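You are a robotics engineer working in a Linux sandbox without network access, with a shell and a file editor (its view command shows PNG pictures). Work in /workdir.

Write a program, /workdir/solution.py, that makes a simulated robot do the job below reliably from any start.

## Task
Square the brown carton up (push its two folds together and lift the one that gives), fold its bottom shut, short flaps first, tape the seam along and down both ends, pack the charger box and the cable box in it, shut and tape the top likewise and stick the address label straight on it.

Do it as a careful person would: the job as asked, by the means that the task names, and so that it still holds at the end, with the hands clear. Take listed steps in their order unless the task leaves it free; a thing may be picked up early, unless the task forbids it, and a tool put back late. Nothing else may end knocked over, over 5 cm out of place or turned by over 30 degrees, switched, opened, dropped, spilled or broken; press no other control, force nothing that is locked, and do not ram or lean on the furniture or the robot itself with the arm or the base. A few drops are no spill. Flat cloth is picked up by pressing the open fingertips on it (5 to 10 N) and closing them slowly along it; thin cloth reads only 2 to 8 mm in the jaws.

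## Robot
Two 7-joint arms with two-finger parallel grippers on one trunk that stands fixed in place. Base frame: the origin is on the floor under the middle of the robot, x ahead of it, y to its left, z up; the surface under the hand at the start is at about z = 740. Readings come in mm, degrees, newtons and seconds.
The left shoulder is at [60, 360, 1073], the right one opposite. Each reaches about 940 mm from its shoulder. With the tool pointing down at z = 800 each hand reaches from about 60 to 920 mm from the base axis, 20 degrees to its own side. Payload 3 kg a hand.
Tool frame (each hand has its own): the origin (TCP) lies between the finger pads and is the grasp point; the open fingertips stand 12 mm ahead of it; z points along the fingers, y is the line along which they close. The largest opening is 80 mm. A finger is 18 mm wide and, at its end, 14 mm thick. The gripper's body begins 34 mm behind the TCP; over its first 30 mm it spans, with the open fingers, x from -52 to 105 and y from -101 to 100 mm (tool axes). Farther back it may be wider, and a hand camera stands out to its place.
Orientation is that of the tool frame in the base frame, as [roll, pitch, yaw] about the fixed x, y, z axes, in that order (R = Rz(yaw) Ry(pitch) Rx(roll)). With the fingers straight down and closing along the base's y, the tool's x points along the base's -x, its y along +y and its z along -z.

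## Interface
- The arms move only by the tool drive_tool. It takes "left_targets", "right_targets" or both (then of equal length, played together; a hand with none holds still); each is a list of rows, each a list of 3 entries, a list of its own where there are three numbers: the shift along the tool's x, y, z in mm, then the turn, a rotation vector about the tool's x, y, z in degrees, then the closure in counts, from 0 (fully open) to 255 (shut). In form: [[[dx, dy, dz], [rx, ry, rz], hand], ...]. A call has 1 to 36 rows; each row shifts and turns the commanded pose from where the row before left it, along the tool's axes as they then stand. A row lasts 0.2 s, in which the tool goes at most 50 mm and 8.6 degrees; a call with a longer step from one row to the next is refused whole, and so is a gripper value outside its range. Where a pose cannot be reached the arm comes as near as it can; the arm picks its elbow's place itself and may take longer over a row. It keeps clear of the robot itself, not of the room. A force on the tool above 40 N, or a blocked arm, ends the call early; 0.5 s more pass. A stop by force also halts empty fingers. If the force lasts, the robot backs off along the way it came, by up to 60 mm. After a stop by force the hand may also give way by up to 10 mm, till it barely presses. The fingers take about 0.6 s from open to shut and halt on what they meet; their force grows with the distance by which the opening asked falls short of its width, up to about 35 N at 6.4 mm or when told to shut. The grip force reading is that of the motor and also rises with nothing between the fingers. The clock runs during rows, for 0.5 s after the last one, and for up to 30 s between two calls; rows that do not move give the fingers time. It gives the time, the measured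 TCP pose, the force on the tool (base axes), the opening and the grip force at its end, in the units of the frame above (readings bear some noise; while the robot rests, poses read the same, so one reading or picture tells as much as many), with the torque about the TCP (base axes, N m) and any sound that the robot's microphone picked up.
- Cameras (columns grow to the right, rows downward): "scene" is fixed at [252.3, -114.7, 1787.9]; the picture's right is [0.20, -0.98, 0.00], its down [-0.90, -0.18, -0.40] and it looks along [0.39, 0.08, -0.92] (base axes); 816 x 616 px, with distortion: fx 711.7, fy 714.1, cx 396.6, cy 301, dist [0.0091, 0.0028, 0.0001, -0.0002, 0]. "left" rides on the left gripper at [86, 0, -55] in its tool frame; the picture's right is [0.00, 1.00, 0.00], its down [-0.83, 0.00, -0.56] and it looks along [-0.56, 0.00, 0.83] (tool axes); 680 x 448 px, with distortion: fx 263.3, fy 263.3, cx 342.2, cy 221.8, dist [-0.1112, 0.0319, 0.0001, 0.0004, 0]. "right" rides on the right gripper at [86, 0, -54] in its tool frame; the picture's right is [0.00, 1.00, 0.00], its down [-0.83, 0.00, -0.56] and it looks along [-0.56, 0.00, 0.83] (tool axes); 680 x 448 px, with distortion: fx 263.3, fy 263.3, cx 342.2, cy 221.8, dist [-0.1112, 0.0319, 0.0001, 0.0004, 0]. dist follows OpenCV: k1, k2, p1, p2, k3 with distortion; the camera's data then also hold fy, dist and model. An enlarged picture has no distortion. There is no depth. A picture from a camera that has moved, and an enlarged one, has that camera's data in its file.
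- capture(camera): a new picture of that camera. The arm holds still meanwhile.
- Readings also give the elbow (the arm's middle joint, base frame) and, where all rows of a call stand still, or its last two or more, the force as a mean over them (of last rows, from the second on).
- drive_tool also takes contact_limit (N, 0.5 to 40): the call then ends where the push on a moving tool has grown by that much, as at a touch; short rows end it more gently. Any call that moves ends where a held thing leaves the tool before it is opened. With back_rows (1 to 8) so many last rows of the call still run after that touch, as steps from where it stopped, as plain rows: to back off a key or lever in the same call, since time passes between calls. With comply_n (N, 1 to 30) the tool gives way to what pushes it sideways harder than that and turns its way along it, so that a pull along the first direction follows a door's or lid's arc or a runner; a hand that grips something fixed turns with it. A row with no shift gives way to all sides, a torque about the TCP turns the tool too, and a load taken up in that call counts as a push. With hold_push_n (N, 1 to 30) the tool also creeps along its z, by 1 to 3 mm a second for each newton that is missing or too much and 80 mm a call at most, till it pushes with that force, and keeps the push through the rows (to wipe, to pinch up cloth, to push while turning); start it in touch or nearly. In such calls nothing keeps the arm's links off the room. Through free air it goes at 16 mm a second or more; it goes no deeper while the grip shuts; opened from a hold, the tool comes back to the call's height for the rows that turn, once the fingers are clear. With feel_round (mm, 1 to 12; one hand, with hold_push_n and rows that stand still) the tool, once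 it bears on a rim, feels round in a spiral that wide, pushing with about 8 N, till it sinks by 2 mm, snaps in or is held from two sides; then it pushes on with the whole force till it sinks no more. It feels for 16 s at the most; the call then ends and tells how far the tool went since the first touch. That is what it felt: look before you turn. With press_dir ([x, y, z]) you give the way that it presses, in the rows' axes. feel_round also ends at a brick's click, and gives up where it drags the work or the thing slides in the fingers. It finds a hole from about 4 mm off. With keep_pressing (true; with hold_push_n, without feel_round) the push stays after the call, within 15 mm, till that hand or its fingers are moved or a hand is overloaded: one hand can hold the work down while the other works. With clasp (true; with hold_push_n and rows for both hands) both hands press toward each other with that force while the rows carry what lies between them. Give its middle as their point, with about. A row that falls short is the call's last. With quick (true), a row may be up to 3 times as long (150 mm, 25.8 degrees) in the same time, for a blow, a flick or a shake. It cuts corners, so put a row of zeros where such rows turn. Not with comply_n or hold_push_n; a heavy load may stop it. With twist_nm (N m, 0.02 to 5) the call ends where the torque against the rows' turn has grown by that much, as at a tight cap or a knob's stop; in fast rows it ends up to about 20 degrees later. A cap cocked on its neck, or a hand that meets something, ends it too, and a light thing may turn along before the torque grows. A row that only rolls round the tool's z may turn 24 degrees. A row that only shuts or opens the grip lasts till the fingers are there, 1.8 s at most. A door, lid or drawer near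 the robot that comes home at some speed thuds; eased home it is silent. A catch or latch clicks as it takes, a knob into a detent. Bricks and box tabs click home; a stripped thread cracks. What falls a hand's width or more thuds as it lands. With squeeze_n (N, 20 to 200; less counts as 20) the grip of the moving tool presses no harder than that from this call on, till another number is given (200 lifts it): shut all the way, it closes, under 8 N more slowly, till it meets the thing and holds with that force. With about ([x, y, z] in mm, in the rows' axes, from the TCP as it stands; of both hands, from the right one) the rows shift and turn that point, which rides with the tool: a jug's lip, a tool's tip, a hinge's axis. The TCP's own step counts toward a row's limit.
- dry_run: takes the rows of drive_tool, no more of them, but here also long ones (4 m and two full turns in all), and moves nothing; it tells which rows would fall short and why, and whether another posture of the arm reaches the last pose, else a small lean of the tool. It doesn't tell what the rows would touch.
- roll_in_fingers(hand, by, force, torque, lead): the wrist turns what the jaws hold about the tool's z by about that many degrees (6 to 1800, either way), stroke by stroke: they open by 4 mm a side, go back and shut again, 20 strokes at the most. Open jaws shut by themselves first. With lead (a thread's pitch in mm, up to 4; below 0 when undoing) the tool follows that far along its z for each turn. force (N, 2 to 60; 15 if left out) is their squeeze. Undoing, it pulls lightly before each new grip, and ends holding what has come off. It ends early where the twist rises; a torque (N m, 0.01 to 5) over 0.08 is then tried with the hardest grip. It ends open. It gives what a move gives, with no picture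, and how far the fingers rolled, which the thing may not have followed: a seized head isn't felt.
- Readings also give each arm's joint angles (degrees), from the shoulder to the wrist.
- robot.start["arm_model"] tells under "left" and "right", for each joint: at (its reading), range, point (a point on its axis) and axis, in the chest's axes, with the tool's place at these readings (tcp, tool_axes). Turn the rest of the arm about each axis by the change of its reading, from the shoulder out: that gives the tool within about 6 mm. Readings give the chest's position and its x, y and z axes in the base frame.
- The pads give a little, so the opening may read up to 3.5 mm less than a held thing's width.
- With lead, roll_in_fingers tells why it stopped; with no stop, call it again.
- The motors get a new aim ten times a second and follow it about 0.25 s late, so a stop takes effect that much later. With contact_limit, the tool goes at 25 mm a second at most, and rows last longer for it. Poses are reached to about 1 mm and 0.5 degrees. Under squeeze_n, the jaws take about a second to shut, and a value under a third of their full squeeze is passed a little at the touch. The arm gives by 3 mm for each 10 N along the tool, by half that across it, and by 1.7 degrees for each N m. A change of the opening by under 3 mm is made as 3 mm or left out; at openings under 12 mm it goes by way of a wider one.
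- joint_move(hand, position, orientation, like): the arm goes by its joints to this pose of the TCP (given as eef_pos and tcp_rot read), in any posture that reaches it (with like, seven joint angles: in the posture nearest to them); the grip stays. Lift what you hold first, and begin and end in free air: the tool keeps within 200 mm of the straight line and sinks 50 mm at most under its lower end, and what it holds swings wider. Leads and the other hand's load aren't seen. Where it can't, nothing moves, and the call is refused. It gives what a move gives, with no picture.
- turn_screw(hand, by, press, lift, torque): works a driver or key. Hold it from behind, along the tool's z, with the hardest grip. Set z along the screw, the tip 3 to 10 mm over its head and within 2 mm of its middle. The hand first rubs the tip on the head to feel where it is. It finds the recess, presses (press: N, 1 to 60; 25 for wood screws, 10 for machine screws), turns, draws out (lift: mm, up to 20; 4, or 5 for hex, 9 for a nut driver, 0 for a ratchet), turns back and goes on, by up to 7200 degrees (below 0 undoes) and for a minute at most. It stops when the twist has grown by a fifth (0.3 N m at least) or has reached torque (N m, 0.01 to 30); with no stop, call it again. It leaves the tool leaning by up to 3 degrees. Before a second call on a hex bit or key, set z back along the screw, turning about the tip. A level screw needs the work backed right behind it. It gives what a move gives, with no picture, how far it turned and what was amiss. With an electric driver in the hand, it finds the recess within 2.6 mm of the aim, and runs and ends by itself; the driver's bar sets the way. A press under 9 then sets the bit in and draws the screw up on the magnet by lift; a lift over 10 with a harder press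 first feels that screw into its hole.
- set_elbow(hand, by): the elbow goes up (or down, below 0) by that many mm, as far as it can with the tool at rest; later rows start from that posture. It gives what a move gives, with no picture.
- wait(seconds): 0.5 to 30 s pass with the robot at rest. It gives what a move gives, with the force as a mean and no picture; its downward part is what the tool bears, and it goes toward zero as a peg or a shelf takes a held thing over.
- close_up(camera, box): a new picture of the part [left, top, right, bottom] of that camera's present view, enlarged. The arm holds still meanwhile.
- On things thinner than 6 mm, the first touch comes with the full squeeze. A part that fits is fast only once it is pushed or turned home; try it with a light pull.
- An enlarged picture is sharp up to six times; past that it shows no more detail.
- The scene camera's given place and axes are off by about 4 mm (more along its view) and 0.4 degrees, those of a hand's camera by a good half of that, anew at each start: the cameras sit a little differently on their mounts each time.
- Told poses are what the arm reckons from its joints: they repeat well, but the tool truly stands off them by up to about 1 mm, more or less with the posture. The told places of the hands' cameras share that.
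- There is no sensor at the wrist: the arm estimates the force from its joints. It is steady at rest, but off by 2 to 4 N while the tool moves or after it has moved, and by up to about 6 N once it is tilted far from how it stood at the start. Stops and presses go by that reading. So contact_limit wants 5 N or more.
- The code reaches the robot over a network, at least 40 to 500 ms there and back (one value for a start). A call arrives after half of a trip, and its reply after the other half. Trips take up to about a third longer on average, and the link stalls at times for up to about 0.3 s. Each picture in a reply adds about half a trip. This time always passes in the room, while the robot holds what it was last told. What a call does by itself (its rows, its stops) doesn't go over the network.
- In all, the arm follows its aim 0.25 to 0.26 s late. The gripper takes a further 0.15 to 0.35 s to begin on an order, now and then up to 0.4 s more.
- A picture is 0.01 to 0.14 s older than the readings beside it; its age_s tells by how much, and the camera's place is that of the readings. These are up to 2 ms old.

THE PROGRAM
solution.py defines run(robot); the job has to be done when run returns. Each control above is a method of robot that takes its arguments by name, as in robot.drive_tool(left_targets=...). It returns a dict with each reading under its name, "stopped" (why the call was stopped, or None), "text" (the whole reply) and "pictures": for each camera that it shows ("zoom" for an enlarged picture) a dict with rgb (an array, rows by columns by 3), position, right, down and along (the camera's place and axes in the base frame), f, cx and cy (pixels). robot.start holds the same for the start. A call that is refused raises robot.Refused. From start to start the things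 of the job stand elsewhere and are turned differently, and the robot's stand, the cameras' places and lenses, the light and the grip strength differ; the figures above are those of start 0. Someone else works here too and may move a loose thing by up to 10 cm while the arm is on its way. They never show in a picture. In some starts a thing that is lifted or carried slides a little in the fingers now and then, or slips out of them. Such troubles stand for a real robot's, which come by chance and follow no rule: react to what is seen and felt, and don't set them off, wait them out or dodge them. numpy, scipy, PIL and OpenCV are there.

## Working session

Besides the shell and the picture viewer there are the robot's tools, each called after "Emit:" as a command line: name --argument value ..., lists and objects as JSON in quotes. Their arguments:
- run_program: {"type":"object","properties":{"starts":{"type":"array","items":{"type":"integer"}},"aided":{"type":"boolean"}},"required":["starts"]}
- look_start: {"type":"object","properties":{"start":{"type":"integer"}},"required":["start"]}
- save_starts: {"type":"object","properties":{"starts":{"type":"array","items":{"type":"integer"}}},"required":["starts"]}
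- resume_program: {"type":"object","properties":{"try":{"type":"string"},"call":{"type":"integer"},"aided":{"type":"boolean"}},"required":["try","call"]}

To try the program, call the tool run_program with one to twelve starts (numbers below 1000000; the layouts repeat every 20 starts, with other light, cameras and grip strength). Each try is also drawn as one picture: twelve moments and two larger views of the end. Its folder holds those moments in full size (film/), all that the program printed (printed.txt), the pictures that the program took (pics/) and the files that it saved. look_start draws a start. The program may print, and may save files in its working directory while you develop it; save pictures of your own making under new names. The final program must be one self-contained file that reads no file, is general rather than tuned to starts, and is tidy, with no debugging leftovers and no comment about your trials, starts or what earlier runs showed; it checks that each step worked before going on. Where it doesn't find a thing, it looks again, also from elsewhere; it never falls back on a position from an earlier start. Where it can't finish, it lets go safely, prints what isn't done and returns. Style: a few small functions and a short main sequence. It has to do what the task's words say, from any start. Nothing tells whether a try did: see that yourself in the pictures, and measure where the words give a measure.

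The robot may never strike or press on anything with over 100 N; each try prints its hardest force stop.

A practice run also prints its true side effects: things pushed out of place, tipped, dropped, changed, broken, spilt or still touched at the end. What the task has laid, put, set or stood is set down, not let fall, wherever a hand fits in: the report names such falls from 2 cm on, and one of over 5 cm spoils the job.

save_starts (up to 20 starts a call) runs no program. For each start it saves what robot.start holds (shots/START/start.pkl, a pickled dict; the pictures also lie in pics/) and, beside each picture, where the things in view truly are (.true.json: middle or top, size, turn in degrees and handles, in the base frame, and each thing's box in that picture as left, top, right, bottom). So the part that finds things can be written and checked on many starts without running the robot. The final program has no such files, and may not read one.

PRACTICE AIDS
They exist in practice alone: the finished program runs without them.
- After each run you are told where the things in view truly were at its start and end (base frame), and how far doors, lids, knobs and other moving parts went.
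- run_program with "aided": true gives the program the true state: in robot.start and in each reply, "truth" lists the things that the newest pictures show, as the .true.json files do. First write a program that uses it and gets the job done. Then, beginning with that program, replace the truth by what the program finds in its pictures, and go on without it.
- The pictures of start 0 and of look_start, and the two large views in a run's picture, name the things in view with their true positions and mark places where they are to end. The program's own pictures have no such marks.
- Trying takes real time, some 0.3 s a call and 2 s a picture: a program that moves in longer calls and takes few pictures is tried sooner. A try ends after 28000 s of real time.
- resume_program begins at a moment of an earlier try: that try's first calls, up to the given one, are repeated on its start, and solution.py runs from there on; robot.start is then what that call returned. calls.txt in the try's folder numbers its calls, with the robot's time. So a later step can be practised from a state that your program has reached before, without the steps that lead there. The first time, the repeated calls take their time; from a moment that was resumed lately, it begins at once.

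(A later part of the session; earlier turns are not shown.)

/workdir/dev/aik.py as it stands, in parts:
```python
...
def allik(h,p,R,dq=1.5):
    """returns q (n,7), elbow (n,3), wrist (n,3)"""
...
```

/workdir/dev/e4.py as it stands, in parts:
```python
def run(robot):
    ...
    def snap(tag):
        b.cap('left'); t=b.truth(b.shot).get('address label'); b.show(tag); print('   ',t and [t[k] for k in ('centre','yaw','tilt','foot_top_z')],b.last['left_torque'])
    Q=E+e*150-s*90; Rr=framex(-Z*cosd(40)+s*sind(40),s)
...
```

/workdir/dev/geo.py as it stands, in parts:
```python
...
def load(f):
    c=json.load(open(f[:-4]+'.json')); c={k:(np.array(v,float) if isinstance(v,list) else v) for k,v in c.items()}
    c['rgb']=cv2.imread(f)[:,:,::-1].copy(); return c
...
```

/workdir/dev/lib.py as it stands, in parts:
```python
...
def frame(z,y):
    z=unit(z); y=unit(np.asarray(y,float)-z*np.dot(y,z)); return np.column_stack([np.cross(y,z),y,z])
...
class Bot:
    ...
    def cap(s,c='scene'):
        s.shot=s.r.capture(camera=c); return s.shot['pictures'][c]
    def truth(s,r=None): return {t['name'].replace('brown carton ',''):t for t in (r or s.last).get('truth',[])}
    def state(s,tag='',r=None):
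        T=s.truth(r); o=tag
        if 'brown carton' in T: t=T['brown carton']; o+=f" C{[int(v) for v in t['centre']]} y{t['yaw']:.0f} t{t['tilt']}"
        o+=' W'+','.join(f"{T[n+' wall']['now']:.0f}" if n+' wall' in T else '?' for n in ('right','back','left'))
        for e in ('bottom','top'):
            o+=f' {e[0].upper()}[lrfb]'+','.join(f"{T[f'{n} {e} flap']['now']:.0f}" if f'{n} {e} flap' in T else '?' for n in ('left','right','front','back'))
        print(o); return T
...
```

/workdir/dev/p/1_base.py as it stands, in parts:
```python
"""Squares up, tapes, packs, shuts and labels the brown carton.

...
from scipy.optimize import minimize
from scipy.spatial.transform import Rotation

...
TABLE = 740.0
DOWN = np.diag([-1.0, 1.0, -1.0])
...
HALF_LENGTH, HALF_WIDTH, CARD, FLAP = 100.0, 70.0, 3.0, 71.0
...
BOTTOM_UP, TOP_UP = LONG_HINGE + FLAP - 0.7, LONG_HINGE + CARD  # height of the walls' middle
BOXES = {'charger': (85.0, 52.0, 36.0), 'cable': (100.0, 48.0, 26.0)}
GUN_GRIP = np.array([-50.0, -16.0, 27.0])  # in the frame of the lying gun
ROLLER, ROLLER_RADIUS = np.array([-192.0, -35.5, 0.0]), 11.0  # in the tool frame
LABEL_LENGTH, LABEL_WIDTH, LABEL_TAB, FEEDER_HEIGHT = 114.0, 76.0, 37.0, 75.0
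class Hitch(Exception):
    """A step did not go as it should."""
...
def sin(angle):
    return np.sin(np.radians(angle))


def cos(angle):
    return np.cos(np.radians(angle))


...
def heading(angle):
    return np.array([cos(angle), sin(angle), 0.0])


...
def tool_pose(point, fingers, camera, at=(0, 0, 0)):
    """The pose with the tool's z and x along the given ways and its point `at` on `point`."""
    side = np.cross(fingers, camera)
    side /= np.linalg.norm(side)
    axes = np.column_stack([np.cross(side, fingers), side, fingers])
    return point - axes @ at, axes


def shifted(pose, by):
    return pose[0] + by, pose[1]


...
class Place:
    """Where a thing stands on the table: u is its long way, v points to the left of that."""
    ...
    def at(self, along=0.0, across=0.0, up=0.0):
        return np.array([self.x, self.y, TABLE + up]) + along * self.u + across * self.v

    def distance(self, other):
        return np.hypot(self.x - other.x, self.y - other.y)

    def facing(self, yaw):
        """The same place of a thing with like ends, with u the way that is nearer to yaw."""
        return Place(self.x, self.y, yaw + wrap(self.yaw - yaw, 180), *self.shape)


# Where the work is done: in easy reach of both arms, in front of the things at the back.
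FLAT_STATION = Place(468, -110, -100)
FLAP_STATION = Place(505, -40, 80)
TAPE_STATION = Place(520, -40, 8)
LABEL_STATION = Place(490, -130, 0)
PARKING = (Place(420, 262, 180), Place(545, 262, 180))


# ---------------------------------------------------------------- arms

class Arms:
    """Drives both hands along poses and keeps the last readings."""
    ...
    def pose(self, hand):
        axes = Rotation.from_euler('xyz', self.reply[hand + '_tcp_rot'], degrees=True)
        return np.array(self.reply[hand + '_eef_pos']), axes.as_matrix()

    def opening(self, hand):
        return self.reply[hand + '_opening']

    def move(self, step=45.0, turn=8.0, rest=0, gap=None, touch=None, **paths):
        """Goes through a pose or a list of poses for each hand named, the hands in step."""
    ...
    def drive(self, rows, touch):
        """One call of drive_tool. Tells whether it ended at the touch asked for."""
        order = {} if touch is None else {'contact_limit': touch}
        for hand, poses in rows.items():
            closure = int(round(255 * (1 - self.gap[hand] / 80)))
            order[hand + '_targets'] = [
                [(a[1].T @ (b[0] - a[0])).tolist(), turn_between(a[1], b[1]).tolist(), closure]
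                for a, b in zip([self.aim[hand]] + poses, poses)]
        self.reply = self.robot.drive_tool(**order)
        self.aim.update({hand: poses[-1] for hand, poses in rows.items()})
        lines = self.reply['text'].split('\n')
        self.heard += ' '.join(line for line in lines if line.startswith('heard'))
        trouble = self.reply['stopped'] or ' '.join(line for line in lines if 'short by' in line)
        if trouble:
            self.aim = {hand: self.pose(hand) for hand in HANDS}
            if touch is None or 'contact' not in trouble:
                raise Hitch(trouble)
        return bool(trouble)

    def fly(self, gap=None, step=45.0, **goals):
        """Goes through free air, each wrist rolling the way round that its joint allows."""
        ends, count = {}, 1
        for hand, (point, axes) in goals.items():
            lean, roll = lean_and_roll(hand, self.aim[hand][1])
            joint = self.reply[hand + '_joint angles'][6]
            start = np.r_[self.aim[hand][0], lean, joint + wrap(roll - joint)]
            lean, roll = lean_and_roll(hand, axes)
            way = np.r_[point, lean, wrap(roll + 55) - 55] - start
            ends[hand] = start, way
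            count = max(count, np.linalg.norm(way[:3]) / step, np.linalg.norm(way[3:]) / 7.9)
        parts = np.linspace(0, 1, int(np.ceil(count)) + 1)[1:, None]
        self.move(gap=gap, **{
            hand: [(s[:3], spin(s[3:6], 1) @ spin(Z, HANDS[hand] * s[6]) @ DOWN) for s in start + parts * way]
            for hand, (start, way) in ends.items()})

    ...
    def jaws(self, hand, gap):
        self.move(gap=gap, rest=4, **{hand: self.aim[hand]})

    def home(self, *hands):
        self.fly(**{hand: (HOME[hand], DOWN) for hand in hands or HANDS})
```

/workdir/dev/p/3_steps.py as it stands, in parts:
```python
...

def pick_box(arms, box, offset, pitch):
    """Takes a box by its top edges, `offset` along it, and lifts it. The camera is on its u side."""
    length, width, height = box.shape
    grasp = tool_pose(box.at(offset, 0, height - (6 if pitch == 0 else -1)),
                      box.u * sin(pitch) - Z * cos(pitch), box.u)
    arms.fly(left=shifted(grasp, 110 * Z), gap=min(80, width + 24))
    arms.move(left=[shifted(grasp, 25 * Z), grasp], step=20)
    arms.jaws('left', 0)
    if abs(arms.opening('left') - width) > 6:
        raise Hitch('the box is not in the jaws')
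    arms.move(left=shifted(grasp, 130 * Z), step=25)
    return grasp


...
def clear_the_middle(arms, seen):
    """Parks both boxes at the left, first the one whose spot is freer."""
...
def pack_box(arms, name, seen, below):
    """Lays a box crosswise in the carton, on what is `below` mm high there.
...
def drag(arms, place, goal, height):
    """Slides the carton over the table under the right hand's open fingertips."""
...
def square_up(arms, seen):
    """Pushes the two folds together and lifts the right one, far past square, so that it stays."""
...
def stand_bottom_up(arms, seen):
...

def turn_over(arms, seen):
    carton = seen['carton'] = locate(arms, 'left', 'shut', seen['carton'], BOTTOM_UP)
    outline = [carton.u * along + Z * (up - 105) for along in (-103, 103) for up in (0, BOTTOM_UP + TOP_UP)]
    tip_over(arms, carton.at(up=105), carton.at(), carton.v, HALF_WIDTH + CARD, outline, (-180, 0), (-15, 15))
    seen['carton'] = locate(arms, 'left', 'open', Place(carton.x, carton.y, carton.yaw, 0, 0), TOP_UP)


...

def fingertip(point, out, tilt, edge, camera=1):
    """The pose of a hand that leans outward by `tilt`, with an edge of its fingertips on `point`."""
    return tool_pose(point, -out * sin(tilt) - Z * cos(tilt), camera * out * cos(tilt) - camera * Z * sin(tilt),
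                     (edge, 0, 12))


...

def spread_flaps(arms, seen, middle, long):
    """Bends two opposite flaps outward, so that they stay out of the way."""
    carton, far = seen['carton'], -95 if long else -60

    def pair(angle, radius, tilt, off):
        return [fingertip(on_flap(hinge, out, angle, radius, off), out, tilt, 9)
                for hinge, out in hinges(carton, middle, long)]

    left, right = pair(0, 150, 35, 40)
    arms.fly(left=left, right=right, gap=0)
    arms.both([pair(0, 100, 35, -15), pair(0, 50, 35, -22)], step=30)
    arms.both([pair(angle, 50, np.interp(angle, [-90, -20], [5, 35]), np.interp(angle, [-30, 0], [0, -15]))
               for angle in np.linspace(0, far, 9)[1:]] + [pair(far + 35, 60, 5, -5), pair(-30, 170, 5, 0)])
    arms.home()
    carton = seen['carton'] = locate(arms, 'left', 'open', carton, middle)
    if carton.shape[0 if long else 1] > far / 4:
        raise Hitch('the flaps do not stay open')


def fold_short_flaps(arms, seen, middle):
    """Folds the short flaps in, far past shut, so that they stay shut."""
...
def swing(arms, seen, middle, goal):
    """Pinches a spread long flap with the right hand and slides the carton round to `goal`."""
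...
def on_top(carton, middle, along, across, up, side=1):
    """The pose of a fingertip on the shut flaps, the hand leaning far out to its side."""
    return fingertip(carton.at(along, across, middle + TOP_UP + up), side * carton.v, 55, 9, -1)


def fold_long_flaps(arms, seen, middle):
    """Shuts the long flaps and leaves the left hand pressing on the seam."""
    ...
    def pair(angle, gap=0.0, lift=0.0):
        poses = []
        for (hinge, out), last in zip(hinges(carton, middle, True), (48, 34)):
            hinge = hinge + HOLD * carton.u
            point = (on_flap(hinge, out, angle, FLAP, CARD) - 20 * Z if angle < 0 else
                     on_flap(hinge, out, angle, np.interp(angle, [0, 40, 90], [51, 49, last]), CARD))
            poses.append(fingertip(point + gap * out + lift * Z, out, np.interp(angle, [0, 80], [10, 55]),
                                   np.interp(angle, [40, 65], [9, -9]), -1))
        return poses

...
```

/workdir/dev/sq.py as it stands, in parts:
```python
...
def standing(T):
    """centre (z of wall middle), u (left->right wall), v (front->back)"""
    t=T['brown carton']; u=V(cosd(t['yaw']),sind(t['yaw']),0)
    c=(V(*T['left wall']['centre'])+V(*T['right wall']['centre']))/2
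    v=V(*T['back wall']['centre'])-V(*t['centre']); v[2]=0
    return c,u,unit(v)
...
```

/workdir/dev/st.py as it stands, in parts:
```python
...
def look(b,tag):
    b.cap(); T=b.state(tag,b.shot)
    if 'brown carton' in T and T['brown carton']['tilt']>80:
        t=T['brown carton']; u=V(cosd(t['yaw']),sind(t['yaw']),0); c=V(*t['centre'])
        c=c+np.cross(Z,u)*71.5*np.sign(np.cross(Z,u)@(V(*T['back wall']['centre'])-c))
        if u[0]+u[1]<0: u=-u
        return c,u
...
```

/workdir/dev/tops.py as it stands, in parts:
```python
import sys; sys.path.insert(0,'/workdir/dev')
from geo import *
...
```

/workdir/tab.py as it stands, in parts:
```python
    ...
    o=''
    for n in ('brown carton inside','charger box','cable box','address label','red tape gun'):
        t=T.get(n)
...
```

```bash
cd /workdir; python - <<'EOF'
f='dev/p/3_steps.py'; s=open(f).read()
s=s.replace('''def fingertip(point, out, tilt, edge, camera=1):
    """The pose of a hand that leans outward by `tilt`, with an edge of its fingertips on `point`."""
    return tool_pose(point, -out * sin(tilt) - Z * cos(tilt), camera * out * cos(tilt) - camera * Z * sin(tilt),
                     (edge, 0, 12))
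''','''def fingertip(point, out, tilt, edge):
    """The pose of a hand that leans outward by `tilt`, with an edge of its fingertips on `point`."""
    return tool_pose(point, -out * sin(tilt) - Z * cos(tilt), out * cos(tilt) - Z * sin(tilt), (edge, 0, 12))
''')
s=s.replace("side * carton.v, 55, 9, -1)","side * carton.v, 55, 9)")
s=s.replace('''np.interp(angle, [0, 80], [10, 55]),
                                   np.interp(angle, [40, 65], [9, -9]), -1))''','''np.interp(angle, [0, 80], [0, 55]),
                                   np.interp(angle, [40, 65], [-9, 9])))''')
s+='''

# ---------------------------------------------------------------- tape

def gun_grasp(gun, up=0.0):
    return tool_pose(gun.at(*GUN_GRIP) + up * Z, -Z, -gun.u)


def pick_gun(arms, seen):
    gun = seen['gun'] = locate(arms, 'right', 'gun', seen['gun'])
    arms.fly(right=gun_grasp(gun, 90), gap=70)
    arms.move(right=[gun_grasp(gun, 40), gun_grasp(gun)], step=15)
    arms.jaws('right', 0)
    if abs(arms.opening('right') - 22) > 4:
        raise Hitch('the tape gun is not in the jaws')
    arms.move(right=[gun_grasp(gun, 15), gun_grasp(gun, 40), gun_grasp(gun, 270)], step=30)


def put_gun_down(arms, place):
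    arms.move(right=gun_grasp(place, 270), step=35, turn=6)
    arms.move(right=[gun_grasp(place, up) for up in (40, 20, 10, 5, 1)], step=30, rest=1)
    arms.jaws('right', 70)
    arms.move(right=gun_grasp(place, 150))
    arms.home('right')


def roller_pose(carton, top, along, down, face, tilt, press=0.0, pull=0.0, gap=0.0):
    """The hand's pose that sets the gun's roller on the carton, allowing for the arm's give.

    `face` is the angle of the surface's normal: 0 on the far wall, 90 on top, 180 on the
    near wall. `tilt` is the angle from the way of travel along the top up to the gun's handle.
    """
    normal = carton.u * cos(face) + Z * sin(face)
    travel = Z * cos(face) - carton.u * sin(face)
    handle = Z * sin(tilt) - carton.u * cos(tilt)
    roller = carton.at(along, 0, top - down) + normal * (ROLLER_RADIUS + gap)
    point, axes = tool_pose(roller, carton.v, handle, ROLLER)
    force, lever = press * normal - pull * travel, roller - point
    return point - 0.2 * force - 2.97e-5 * np.cross(np.cross(lever, force), lever), axes


def lay_tape(arms, carton, middle):
    """Rolls one strip up the far wall, along the seam and down the near wall, and cuts it."""
    top, end, drop = middle + TOP_UP - 0.5, HALF_LENGTH + CARD, 52

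    def roll(*poses, step=10):
        arms.move(right=[roller_pose(carton, top, *pose) for pose in poses], step=step, turn=4, rest=1)
        return arms.heard

    arms.move(right=shifted(roller_pose(carton, top, end, -70, 0, LEAD, 0, 0, 20), -170 * carton.v), step=35, turn=6)
    roll((end, -70, 0, LEAD, 0, 0, 20), (end, drop, 0, LEAD, 0, 0, 18), step=30)
    heard = [roll((end, drop, 0, LEAD, 0, 0, 3), (end, drop, 0, LEAD, 10, 0), step=6),
             roll((end, drop - 10, 0, LEAD, 10, 3), (end, 8, 0, LEAD, 10, 3),
                  *[(end, 2, face, LEAD, 8, 3) for face in (0, 22, 45, 68)],
                  (end - 3, 0, 90, LEAD, 11, 3), (HOLD + 103, 0, 90, LEAD, 11, 3))]
    arms.move(step=15, left=[on_top(carton, middle, *spot) for spot in
                             ((HOLD, -8, 15), (HOLD, 50, 15), (-10, 52, 12), (-10, 52, -6))])
    roll(*[(HOLD + 103, 0, 90, tilt, 3, 0) for tilt in np.linspace(LEAD, TRAIL, 13)])
    heard += [roll((HOLD + 98, 0, 90, TRAIL, 12, 3), (8 - end, 0, 90, TRAIL, 12, 3)),
              roll(*[(-end, 2, face, TRAIL, 10, 3) for face in (112, 135, 158, 180)],
                   (-end, 10, 180, TRAIL, 12, 3), (-end, drop, 180, TRAIL, 12, 3))]
    cut = roll((-end, drop, 180, 55, 6, 0))
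    roll((-end, drop, 180, 55, 0, 0, 20), (-end, -60, 180, 70, 0, 0, 45), step=25)
    arms.move(right=shifted(roller_pose(carton, top, -60, -70, 180, 90), -200 * carton.v), step=35, turn=6)
    print('   tape', heard, cut, arms.heard)
    return 'snap' not in ''.join(heard) and all('rip' in part for part in heard[1:])


def tape_seam(arms, seen, middle):
    carton = seen['carton']
    attempt(arms, pick_gun, seen)
    sound = lay_tape(arms, carton, middle)
    arms.move(left=[on_top(carton, middle, -10, 60, 30), on_top(carton, middle, -10, 160, 150)])
    put_gun_down(arms, seen['gun'])
    arms.home('left')


# ---------------------------------------------------------------- label

def pick_label(arms, seen):
    """Pinches the end that stands out from the feeder, bending it up about its crease."""
    label = seen['label'] = locate(arms, 'left', 'label', seen['label'])
    fingers = label.u * cos(40) - Z * sin(40)
    crease = label.at(LABEL_TAB - LABEL_LENGTH / 2, 0, FEEDER_HEIGHT + 1)
    grasp = tool_pose(crease - 32 * fingers, fingers, label.v)
    back = shifted(grasp, -25 * label.u)
    arms.fly(left=shifted(back, 130 * Z), gap=66)
    arms.move(left=shifted(back, 30 * Z))
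    arms.move(left=[back, grasp], step=10)
    arms.jaws('left', 0)
    arms.move(left=[shifted(grasp, 25 * Z - 15 * label.u), shifted(grasp, 170 * Z - 50 * label.u)], step=15)


def stick_label(arms, seen):
    """Lays the label along the seam while the right hand holds the carton, and presses it down."""
    carton = seen['carton'] = locate(arms, 'right', 'shut', seen['carton'], TOP_UP)
    top = 2 * TOP_UP
    if carton.distance(LABEL_STATION) > 25:
        drag(arms, carton, LABEL_STATION, top + 2)
        carton = seen['carton'] = locate(arms, 'right', 'shut', LABEL_STATION, TOP_UP)
    arms.fly(right=on_top(carton, TOP_UP, 70, -70, 90, -1), gap=0)
    arms.move(right=[on_top(carton, TOP_UP, 70, -55, up, -1) for up in (15, 5, -4)], step=25)
    pick_label(arms, seen)

    def lay(along, up, slope):
        fingers = carton.u * cos(slope) - Z * sin(slope)
        return tool_pose(carton.at(along - LABEL_LENGTH / 2, ASIDE, top + up) - 32 * fingers, fingers, carton.v)

    arms.fly(left=lay(66, 130, 42), step=30)
    arms.move(left=lay(66, 70, 42), step=20, rest=2)
    arms.move(left=[lay(64, 55, 44), lay(48, 30, 55), lay(38, 0, 62)], step=5, rest=2)
    arms.jaws('left', 14)
    arms.move(left=[lay(14, 3, 62), lay(0, 3, 62)], step=4)
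    arms.move(left=lay(0, 60, 62))
    arms.move(right=[on_top(carton, TOP_UP, 70, -60, 25, -1), on_top(carton, TOP_UP, 70, -170, 150, -1)])

    def press(along, up):
        return tool_pose(carton.at(along, ASIDE, top + up), -Z, -carton.u, (0, 0, 12))

    arms.fly(left=press(45, 40), gap=36)
    arms.move(left=[press(along, up) for along in (45, 22, 0, -22, -45) for up in (10, 1, -3.5, -3.5, 10)], step=12)
    arms.move(left=press(-45, 150))
    arms.home()
'''
open(f,'w').write(s)
f='dev/p/1_base.py'; s=open(f).read()
s=s.replace('''PARKING = (Place(420, 262, 180), Place(545, 262, 180))
''','''PARKING = (Place(420, 262, 180), Place(545, 262, 180))
HOLD = -55.0  # where along the seam the left hand holds the flaps down
LEAD, TRAIL = 107.0, 35.0  # the gun's tilt with the roller ahead of the hand, and behind it
ASIDE = 20.0  # how far to the side of the seam the label's middle goes
''')
open(f,'w').write(s)
EOF
cat > dev/p/2_truth.py <<'EOF'


# ---------------------------------------------------------------- DEV: truth-based looking
import pickle
VIEW = {'flat': (10, 450), 'tube': (140, 400), 'open': (50, 420), 'shut': (50, 380), 'gun': (50, 330),
        'label': (75, 230), 'charger': (30, 270), 'cable': (25, 270)}
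COUNT = [0]


def view_pose(point, height):
    return point + np.array([86 - 0.35 * height, 0, height - 55]), DOWN


def true_place(T, kind, guess=None, middle=0):
    def yaw(t): return t['yaw']
    if kind in BOXES:
        t = T[kind + ' box']; return Place(*t['centre'][:2], t['yaw'] + 90, *BOXES[kind])
    if kind == 'gun':
        t = T['red tape gun']; return Place(*t['centre'][:2], t['yaw'])
    if kind == 'label':
        t = T['address label']; return Place(*t['centre'][:2], t['yaw'] + 90)
    t = T['brown carton']
    if kind == 'flat':
        p = np.array(t['centre']) + 70 * heading(t['yaw']); return Place(p[0], p[1], t['yaw'])
    th = [T[n]['now'] if n != 'back wall' else 180 - T[n]['now'] for n in ('left wall', 'right wall', 'back wall') if n in T][0]
    if kind == 'tube':
        return Place(*t['centre'][:2], t['yaw'], th)
    c = np.array(T['back wall']['centre']) / 2 + np.array(t['centre']) / 2 if 'back wall' in T else np.array(T['left wall']['centre']) / 2 + np.array(T['right wall']['centre']) / 2
    e = 'bottom' if middle > 100 else 'top'
    def mean(ns):
        a = [T[f'{n} {e} flap']['now'] for n in ns if f'{n} {e} flap' in T]; return float(np.mean(a)) if a else 90.0
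    return Place(c[0], c[1], t['yaw'], mean(('front', 'back')), mean(('left', 'right')), th).facing(guess.yaw)


def shoot(arms, hand, tag):
    r = arms.robot.capture(camera=hand); T = {t['name'].replace('brown carton ', ''): t for t in r['truth']}
    COUNT[0] += 1
    pickle.dump(dict(pic=r['pictures'][hand], truth=T, tag=tag, hand=hand), open(f"look_{r['clock']:06.1f}_{tag[0]}.pkl", 'wb'))
    return T


def locate(arms, hand, kind, guess, middle=0.0):
    up, height = VIEW[kind]
    goal = view_pose(guess.at(up=up + middle), height)
    arms.fly(**{hand: goal})
    p = true_place(shoot(arms, hand, (kind, (guess.x, guess.y, guess.yaw) + tuple(guess.shape), middle)), kind, guess, middle)
    print(f"t{arms.reply['clock']:.0f} {kind} {p.x:.0f},{p.y:.0f},{p.yaw:.0f}", *[f'{v:.0f}' for v in p.shape])
    return p


def survey(arms):
    arms.fly(left=view_pose(np.array([620.0, 130, TABLE]), 520), right=view_pose(np.array([620.0, -400, TABLE]), 520))
    T = shoot(arms, 'left', ('survey',)); T.update(shoot(arms, 'right', ('survey',)))
    arms.home('right')
    return {'carton' if k == 'flat' else k: true_place(T, k) for k in ('flat', 'gun', 'label', 'charger', 'cable')}
EOF
cat > dev/p/4_main.py <<'EOF'


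def attempt(arms, step, *details):
    return step(arms, *details)


def run(robot):
    arms = Arms(robot)
    seen = survey(arms)
    clear_the_middle(arms, seen)
    arms.home('left')
    square_up(arms, seen)
    stand_bottom_up(arms, seen)
    spread_flaps(arms, seen, BOTTOM_UP, True)
    fold_short_flaps(arms, seen, BOTTOM_UP)
    swing(arms, seen, BOTTOM_UP, TAPE_STATION)
    fold_long_flaps(arms, seen, BOTTOM_UP)
    tape_seam(arms, seen, BOTTOM_UP)
    turn_over(arms, seen)
    spread_flaps(arms, seen, TOP_UP, True)
    swing(arms, seen, TOP_UP, FLAP_STATION)
    spread_flaps(arms, seen, TOP_UP, False)
    below = pack_box(arms, 'charger', seen, 0)
    pack_box(arms, 'cable', seen, below)
    fold_short_flaps(arms, seen, TOP_UP)
    swing(arms, seen, TOP_UP, TAPE_STATION)
    fold_long_flaps(arms, seen, TOP_UP)
    tape_seam(arms, seen, TOP_UP)
    stick_label(arms, seen)
EOF
cat > dev/mock.py <<'EOF'
"""offline reach check: python mock.py layout..."""
import sys,re,json,glob,inspect; sys.path.insert(0,'/workdir/dev')
import numpy as np, aik
np.set_printoptions(precision=0,suppress=True,linewidth=200)
src=''.join(open('/workdir/dev/p/'+f).read() for f in ('1_base.py','2_truth.py','3_steps.py','4_main.py'))
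G={}; exec(compile(src,'sol','exec'),G); Rot=G['Rotation']; Place=G['Place']
GUN={2:(757,-575,15),3:(680,-640,-10),6:(680,-550,10),7:(700,-520,5),9:(690,-480,15),10:(600,-520,25),13:(600,-500,15),14:(700,-470,25),15:(720,-440,-12),16:(640,-530,0),18:(716,-436,-3)}
HAND=np.array([[x,y,z] for x in(-19,19) for y in(-101,-50,0,50,101) for z in(-41,-110)]+[[-52,y,z] for y in(-16,16) for z in(-46,-83)]+[[95,y,-49] for y in(-13,13)]+[[107,y,-68] for y in(-13,13)])
class R:
    def __init__(s,n):
        s.P={'left':(np.array([500.,250,1050]),G['DOWN']),'right':(np.array([550.,-250,1020]),G['DOWN'])}; s.q={h:np.array([5,-10,7,135,3,55,10.]) for h in s.P}; s.t=0; s.log={}; s.open={'left':80,'right':80}
        T={}
        for f in glob.glob(f'/workdir/shots/{n}/pics/*.true.json'):
            for v in json.load(open(f)).values():
                if isinstance(v,list): T.update({t['name'].replace('brown carton ',''):t for t in v if isinstance(t,dict)})
        if 'red tape gun' not in T: T['red tape gun']=dict(centre=GUN[n][:2],yaw=GUN[n][2])
        if 'brown carton' not in T: t=T['inside']; T['brown carton']=dict(centre=np.array(t.get('centre',t.get('top')))-44*G['heading'](t['yaw']-90),yaw=t['yaw'])
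        s.seen={'carton' if k=='flat' else k:G['true_place'](T,k) for k in ('flat','gun','label','charger','cable')}
        s.start=s.rep()
    def rep(s):
        r=dict(clock=s.t,stopped=None,text='')
        st=[f.function for f in inspect.stack(0)]
        for h,(p,M) in s.P.items():
            r[h+'_eef_pos']=p; r[h+'_tcp_rot']=Rot.from_matrix(M).as_euler('xyz',degrees=True); r[h+'_joint angles']=s.q[h]; r[h+'_force']=[0,0,0]; r[h+'_torque']=[0,0,0]
            r[h+'_opening']=50 if 'pick_box' in st else 3 if 'swing' in st else 22
        return r
    def wait(s,seconds): s.t+=seconds; return s.rep()
    def drive_tool(s,**k):
        st=[f for f in inspect.stack(0) if f.filename=='sol' and f.function not in('drive','move','both','fly','jaws','attempt','run','home','roll')]
        key=(st[-1].function if st else 'run',s.stage)
        for h in s.P:
            rows=k.get(h+'_targets',[]); assert len(rows)<=36
            for i,(d,w,g) in enumerate(rows):
                assert np.linalg.norm(d)<=50 and np.linalg.norm(w)<=8.6,(key,d,w)
                p,M=s.P[h]; s.P[h]=p,M=p+M@d,M@Rot.from_rotvec(w,degrees=True).as_matrix()
                if i%2==0 or i==len(rows)-1:
                    q,m,E,W=aik.allik(h,p,M,3); ok=(abs(q[:,4])<150)&(E[:,2]>1050)&(E[:,1]*G['HANDS'][h]>100)&(abs(q[:,0])<130)&(abs(q[:,2])<130)&(abs(q[:,6]-s.q[h][6])<70)
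                    if ok.any():
                        j=np.argmax(np.where(ok,np.minimum(m,30)-0.15*abs(q-s.q[h]).max(1),-1e3)); s.q[h]=q[j]; mm=m[ok].max()
                    else: mm=-1
                    pts=p+HAND@M.T; L=s.seen['label']; d=pts-L.at(12); fd=(np.abs(np.c_[d@L.u,d@L.v,pts[:,2]-740])-[72,60,76]).max(1).min()
                    e=s.log.setdefault(key+(h,),[99,None,999,999,999])
                    if mm<e[0]: e[0],e[1]=mm,(st[0].lineno if st else 0,p,s.q[h])
                    e[2]=min(e[2],pts[:,2].min()-740); e[3]=min(e[3],fd); e[4]=min(e[4],(765+.65*(pts[:,2]-740)-pts[:,0])[pts[:,1]<100].min(initial=999))
        s.t+=0.2*max(len(v) for v in k.values() if isinstance(v,list))+0.8
        return s.rep()
def locate(arms,hand,kind,guess,middle=0):
    up,height=G['VIEW'][kind]; arms.fly(**{hand:G['view_pose'](guess.at(up=up+middle),height)})
    st=[f for f in inspect.stack(0)]; fn=[f.function for f in st]
    if kind=='flat' and getattr(arms,'dr',0): return G['FLAT_STATION']
    if kind=='flat': arms.dr=1
    if 'spread_flaps' in fn: return Place(guess.x,guess.y,guess.yaw,-45,0 if st[1].frame.f_locals['long'] else -28)
    return guess
G['locate']=locate
def go(n,verbose):
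    r=R(n); r.stage=0; G['survey']=lambda a:dict(r.seen)
    t=G['turn_over']
    def to(*a): r.stage=1; return t(*a)
    G['turn_over']=to; G['print']=lambda *a:None; G['run'](r); G['turn_over']=t
    print('layout',n,'time',int(r.t))
    for k,e in r.log.items():
        if verbose or e[0]<12 or e[3]<10 or e[4]<0: print(' ',*k,f'm{e[0]:.0f}',*e[1],f'tab{e[2]:.0f} feed{e[3]:.0f} board{e[4]:.0f}')
for n in sys.argv[2:]: go(int(n),sys.argv[1]=='v')
EOF
time python dev/mock.py v 9
```

```text
layout 9 time 593
  clear_the_middle 0 left m19 283 [420. 262. 890.] [-60. -47.  84. 155.  64.  54. -29.] tab61 feed22 board147
  run 0 left m31 0 [ 472.  296. 1010.] [-101.   45.  114.  144.  -45.   66.   43.] tab238 feed167 board999
  square_up 0 right m21 363 [ 435. -298.  857.] [ 51.  -2. -43. 160.  -4.  22. -68.] tab59 feed100 board196
  square_up 0 left m32 362 [ 446.  272. 1063.] [-93.  62. 119. 142. -50.  83.  31.] tab53 feed69 board193
  stand_bottom_up 0 left m7 405 [ 515.  163. 1048.] [ 35.  20. -40. 120.  75. 114. 112.] tab37 feed77 board237
  stand_bottom_up 0 right m12 399 [ 433. -190. 1007.] [ 76. -53. -69. 165.  48.  15.  37.] tab37 feed212 board286
  spread_flaps 0 left m26 457 [354. -19. 967.] [ 25.  -9.  28. 150. -43.  22.  82.] tab222 feed262 board536
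  spread_flaps 0 right m34 459 [ 430. -380. 1120.] [  6. -34.  -8. 144.  -5.  70.   1.] tab222 feed146 board244
  fold_short_flaps 0 left m34 483 [ 430.  330. 1120.] [ 115.   61. -129.  140.   43.   89.  -35.] tab190 feed120 board323
  fold_short_flaps 0 right m25 480 [ 427. -162.  967.] [ 67. -21. -43. 155. -10.  35. -47.] tab190 feed138 board351
  swing 0 left m34 489 [ 430.  330. 1120.] [ 55. -46. -41. 142. -29.  78.  31.] tab421 feed345 board616
  swing 0 right m34 506 [ 430. -380. 1120.] [ 41. -43. -36. 143. -24.  75.  19.] tab166 feed90 board186
  fold_long_flaps 0 left m35 534 [444. 106. 939.] [126.  49. -94. 139.  58.  63. -89.] tab133 feed124 board329
  fold_long_flaps 0 right m29 535 [471. -86. 934.] [ 112.  -70. -101.  146.  -33.   23.  -65.] tab136 feed148 board313
  tape_seam 0 right m-1 599 [ 273.  -75. 1054.] [-96.  59. 116. 173.  79.  34. -20.] tab68 feed165 board80
  tape_seam 0 left m30 612 [ 487.  122. 1079.] [ 114.   57. -114.  144.  102.  101. -116.] tab133 feed115 board293
  turn_over 1 left m25 406 [ 475.  196. 1025.] [-116.   28.  127.  153.   48.   36.   40.] tab10 feed81 board204
  turn_over 1 right m33 399 [ 465. -319. 1076.] [-103.   68.  114.  140.  -38.   75.    7.] tab10 feed169 board166
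  spread_flaps 1 left m34 459 [ 441.  295. 1102.] [-106.   53.  129.  141.  -39.   80.   31.] tab151 feed88 board255
  spread_flaps 1 right m26 455 [ 481. -177. 1005.] [ 91. -58. -81. 150. -44.  35. -35.] tab151 feed134 board231
  swing 1 left m34 489 [ 430.  330. 1120.] [-100.   68.  128.  139.  -48.   95.   49.] tab421 feed345 board579
  swing 1 right m-1 505 [ 647.  -65. 1007.] [  9.  64.  27.  39.   3. 117. -50.] tab99 feed78 board86
  pack_box 1 left m22 303 [412. 262. 980.] [-90.  73. 110. 152. -65.  84.  64.] tab57 feed53 board262
  fold_short_flaps 1 left m34 483 [ 430.  330. 1120.] [-108.   60.  130.  140.  -41.   88.   43.] tab123 feed64 board223
  fold_short_flaps 1 right m30 479 [ 463. -253. 1018.] [ 91. -66. -69. 144. -57.  75.   1.] tab123 feed128 board251
  fold_long_flaps 1 left m30 536 [466. -51. 855.] [ -30.   69.   59.  118. -131.   -2.   46.] tab66 feed120 board285
  fold_long_flaps 1 right m31 535 [471. -86. 866.] [ 118.  -69. -111.  144.  -30.   16.  -74.] tab69 feed116 board270
  tape_seam 1 right m2 599 [273. -75. 987.] [-86.  55.  98. 172.  80.  35. -35.] tab68 feed97 board37
  tape_seam 1 left m25 612 [ 487.  122. 1011.] [-79.  72.  88. 149. -53.  22. -35.] tab66 feed87 board249
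  stick_label 1 right m34 662 [ 430. -380. 1120.] [-113.   62.  129.  140.  -43.   90.   37.] tab68 feed80 board185
  stick_label 1 left m34 662 [ 431.  299. 1112.] [-32. -40.  35. 143.  23.  73. -11.] tab46 feed38 board152sol:155: UserWarning: Gimbal lock detected. Setting third angle to zero since it is not possible to uniquely determine all angles.

real	0m3.099s
user	0m2.919s
sys	0m0.118s
```

```bash
cd /workdir; ls; ls dev dev/p; wc -l dev/p/*
```

```text
dev
pics
runs
shots
solution.py
start0
tab.py
dev:
aik.py
e1.py
e2.py
e3.py
e4.py
e4_flaps.py
e4_tape.py
e5.py
geo.py
kin.py
lib.py
lib0.py
mock.py
mont.py
p
sq.py
st.py
t1.py
t2.py
tops.py

dev/p:
1_base.py
2_truth.py
3_steps.py
4_main.py
  190 dev/p/1_base.py
   55 dev/p/2_truth.py
  417 dev/p/3_steps.py
   29 dev/p/4_main.py
  691 total
```

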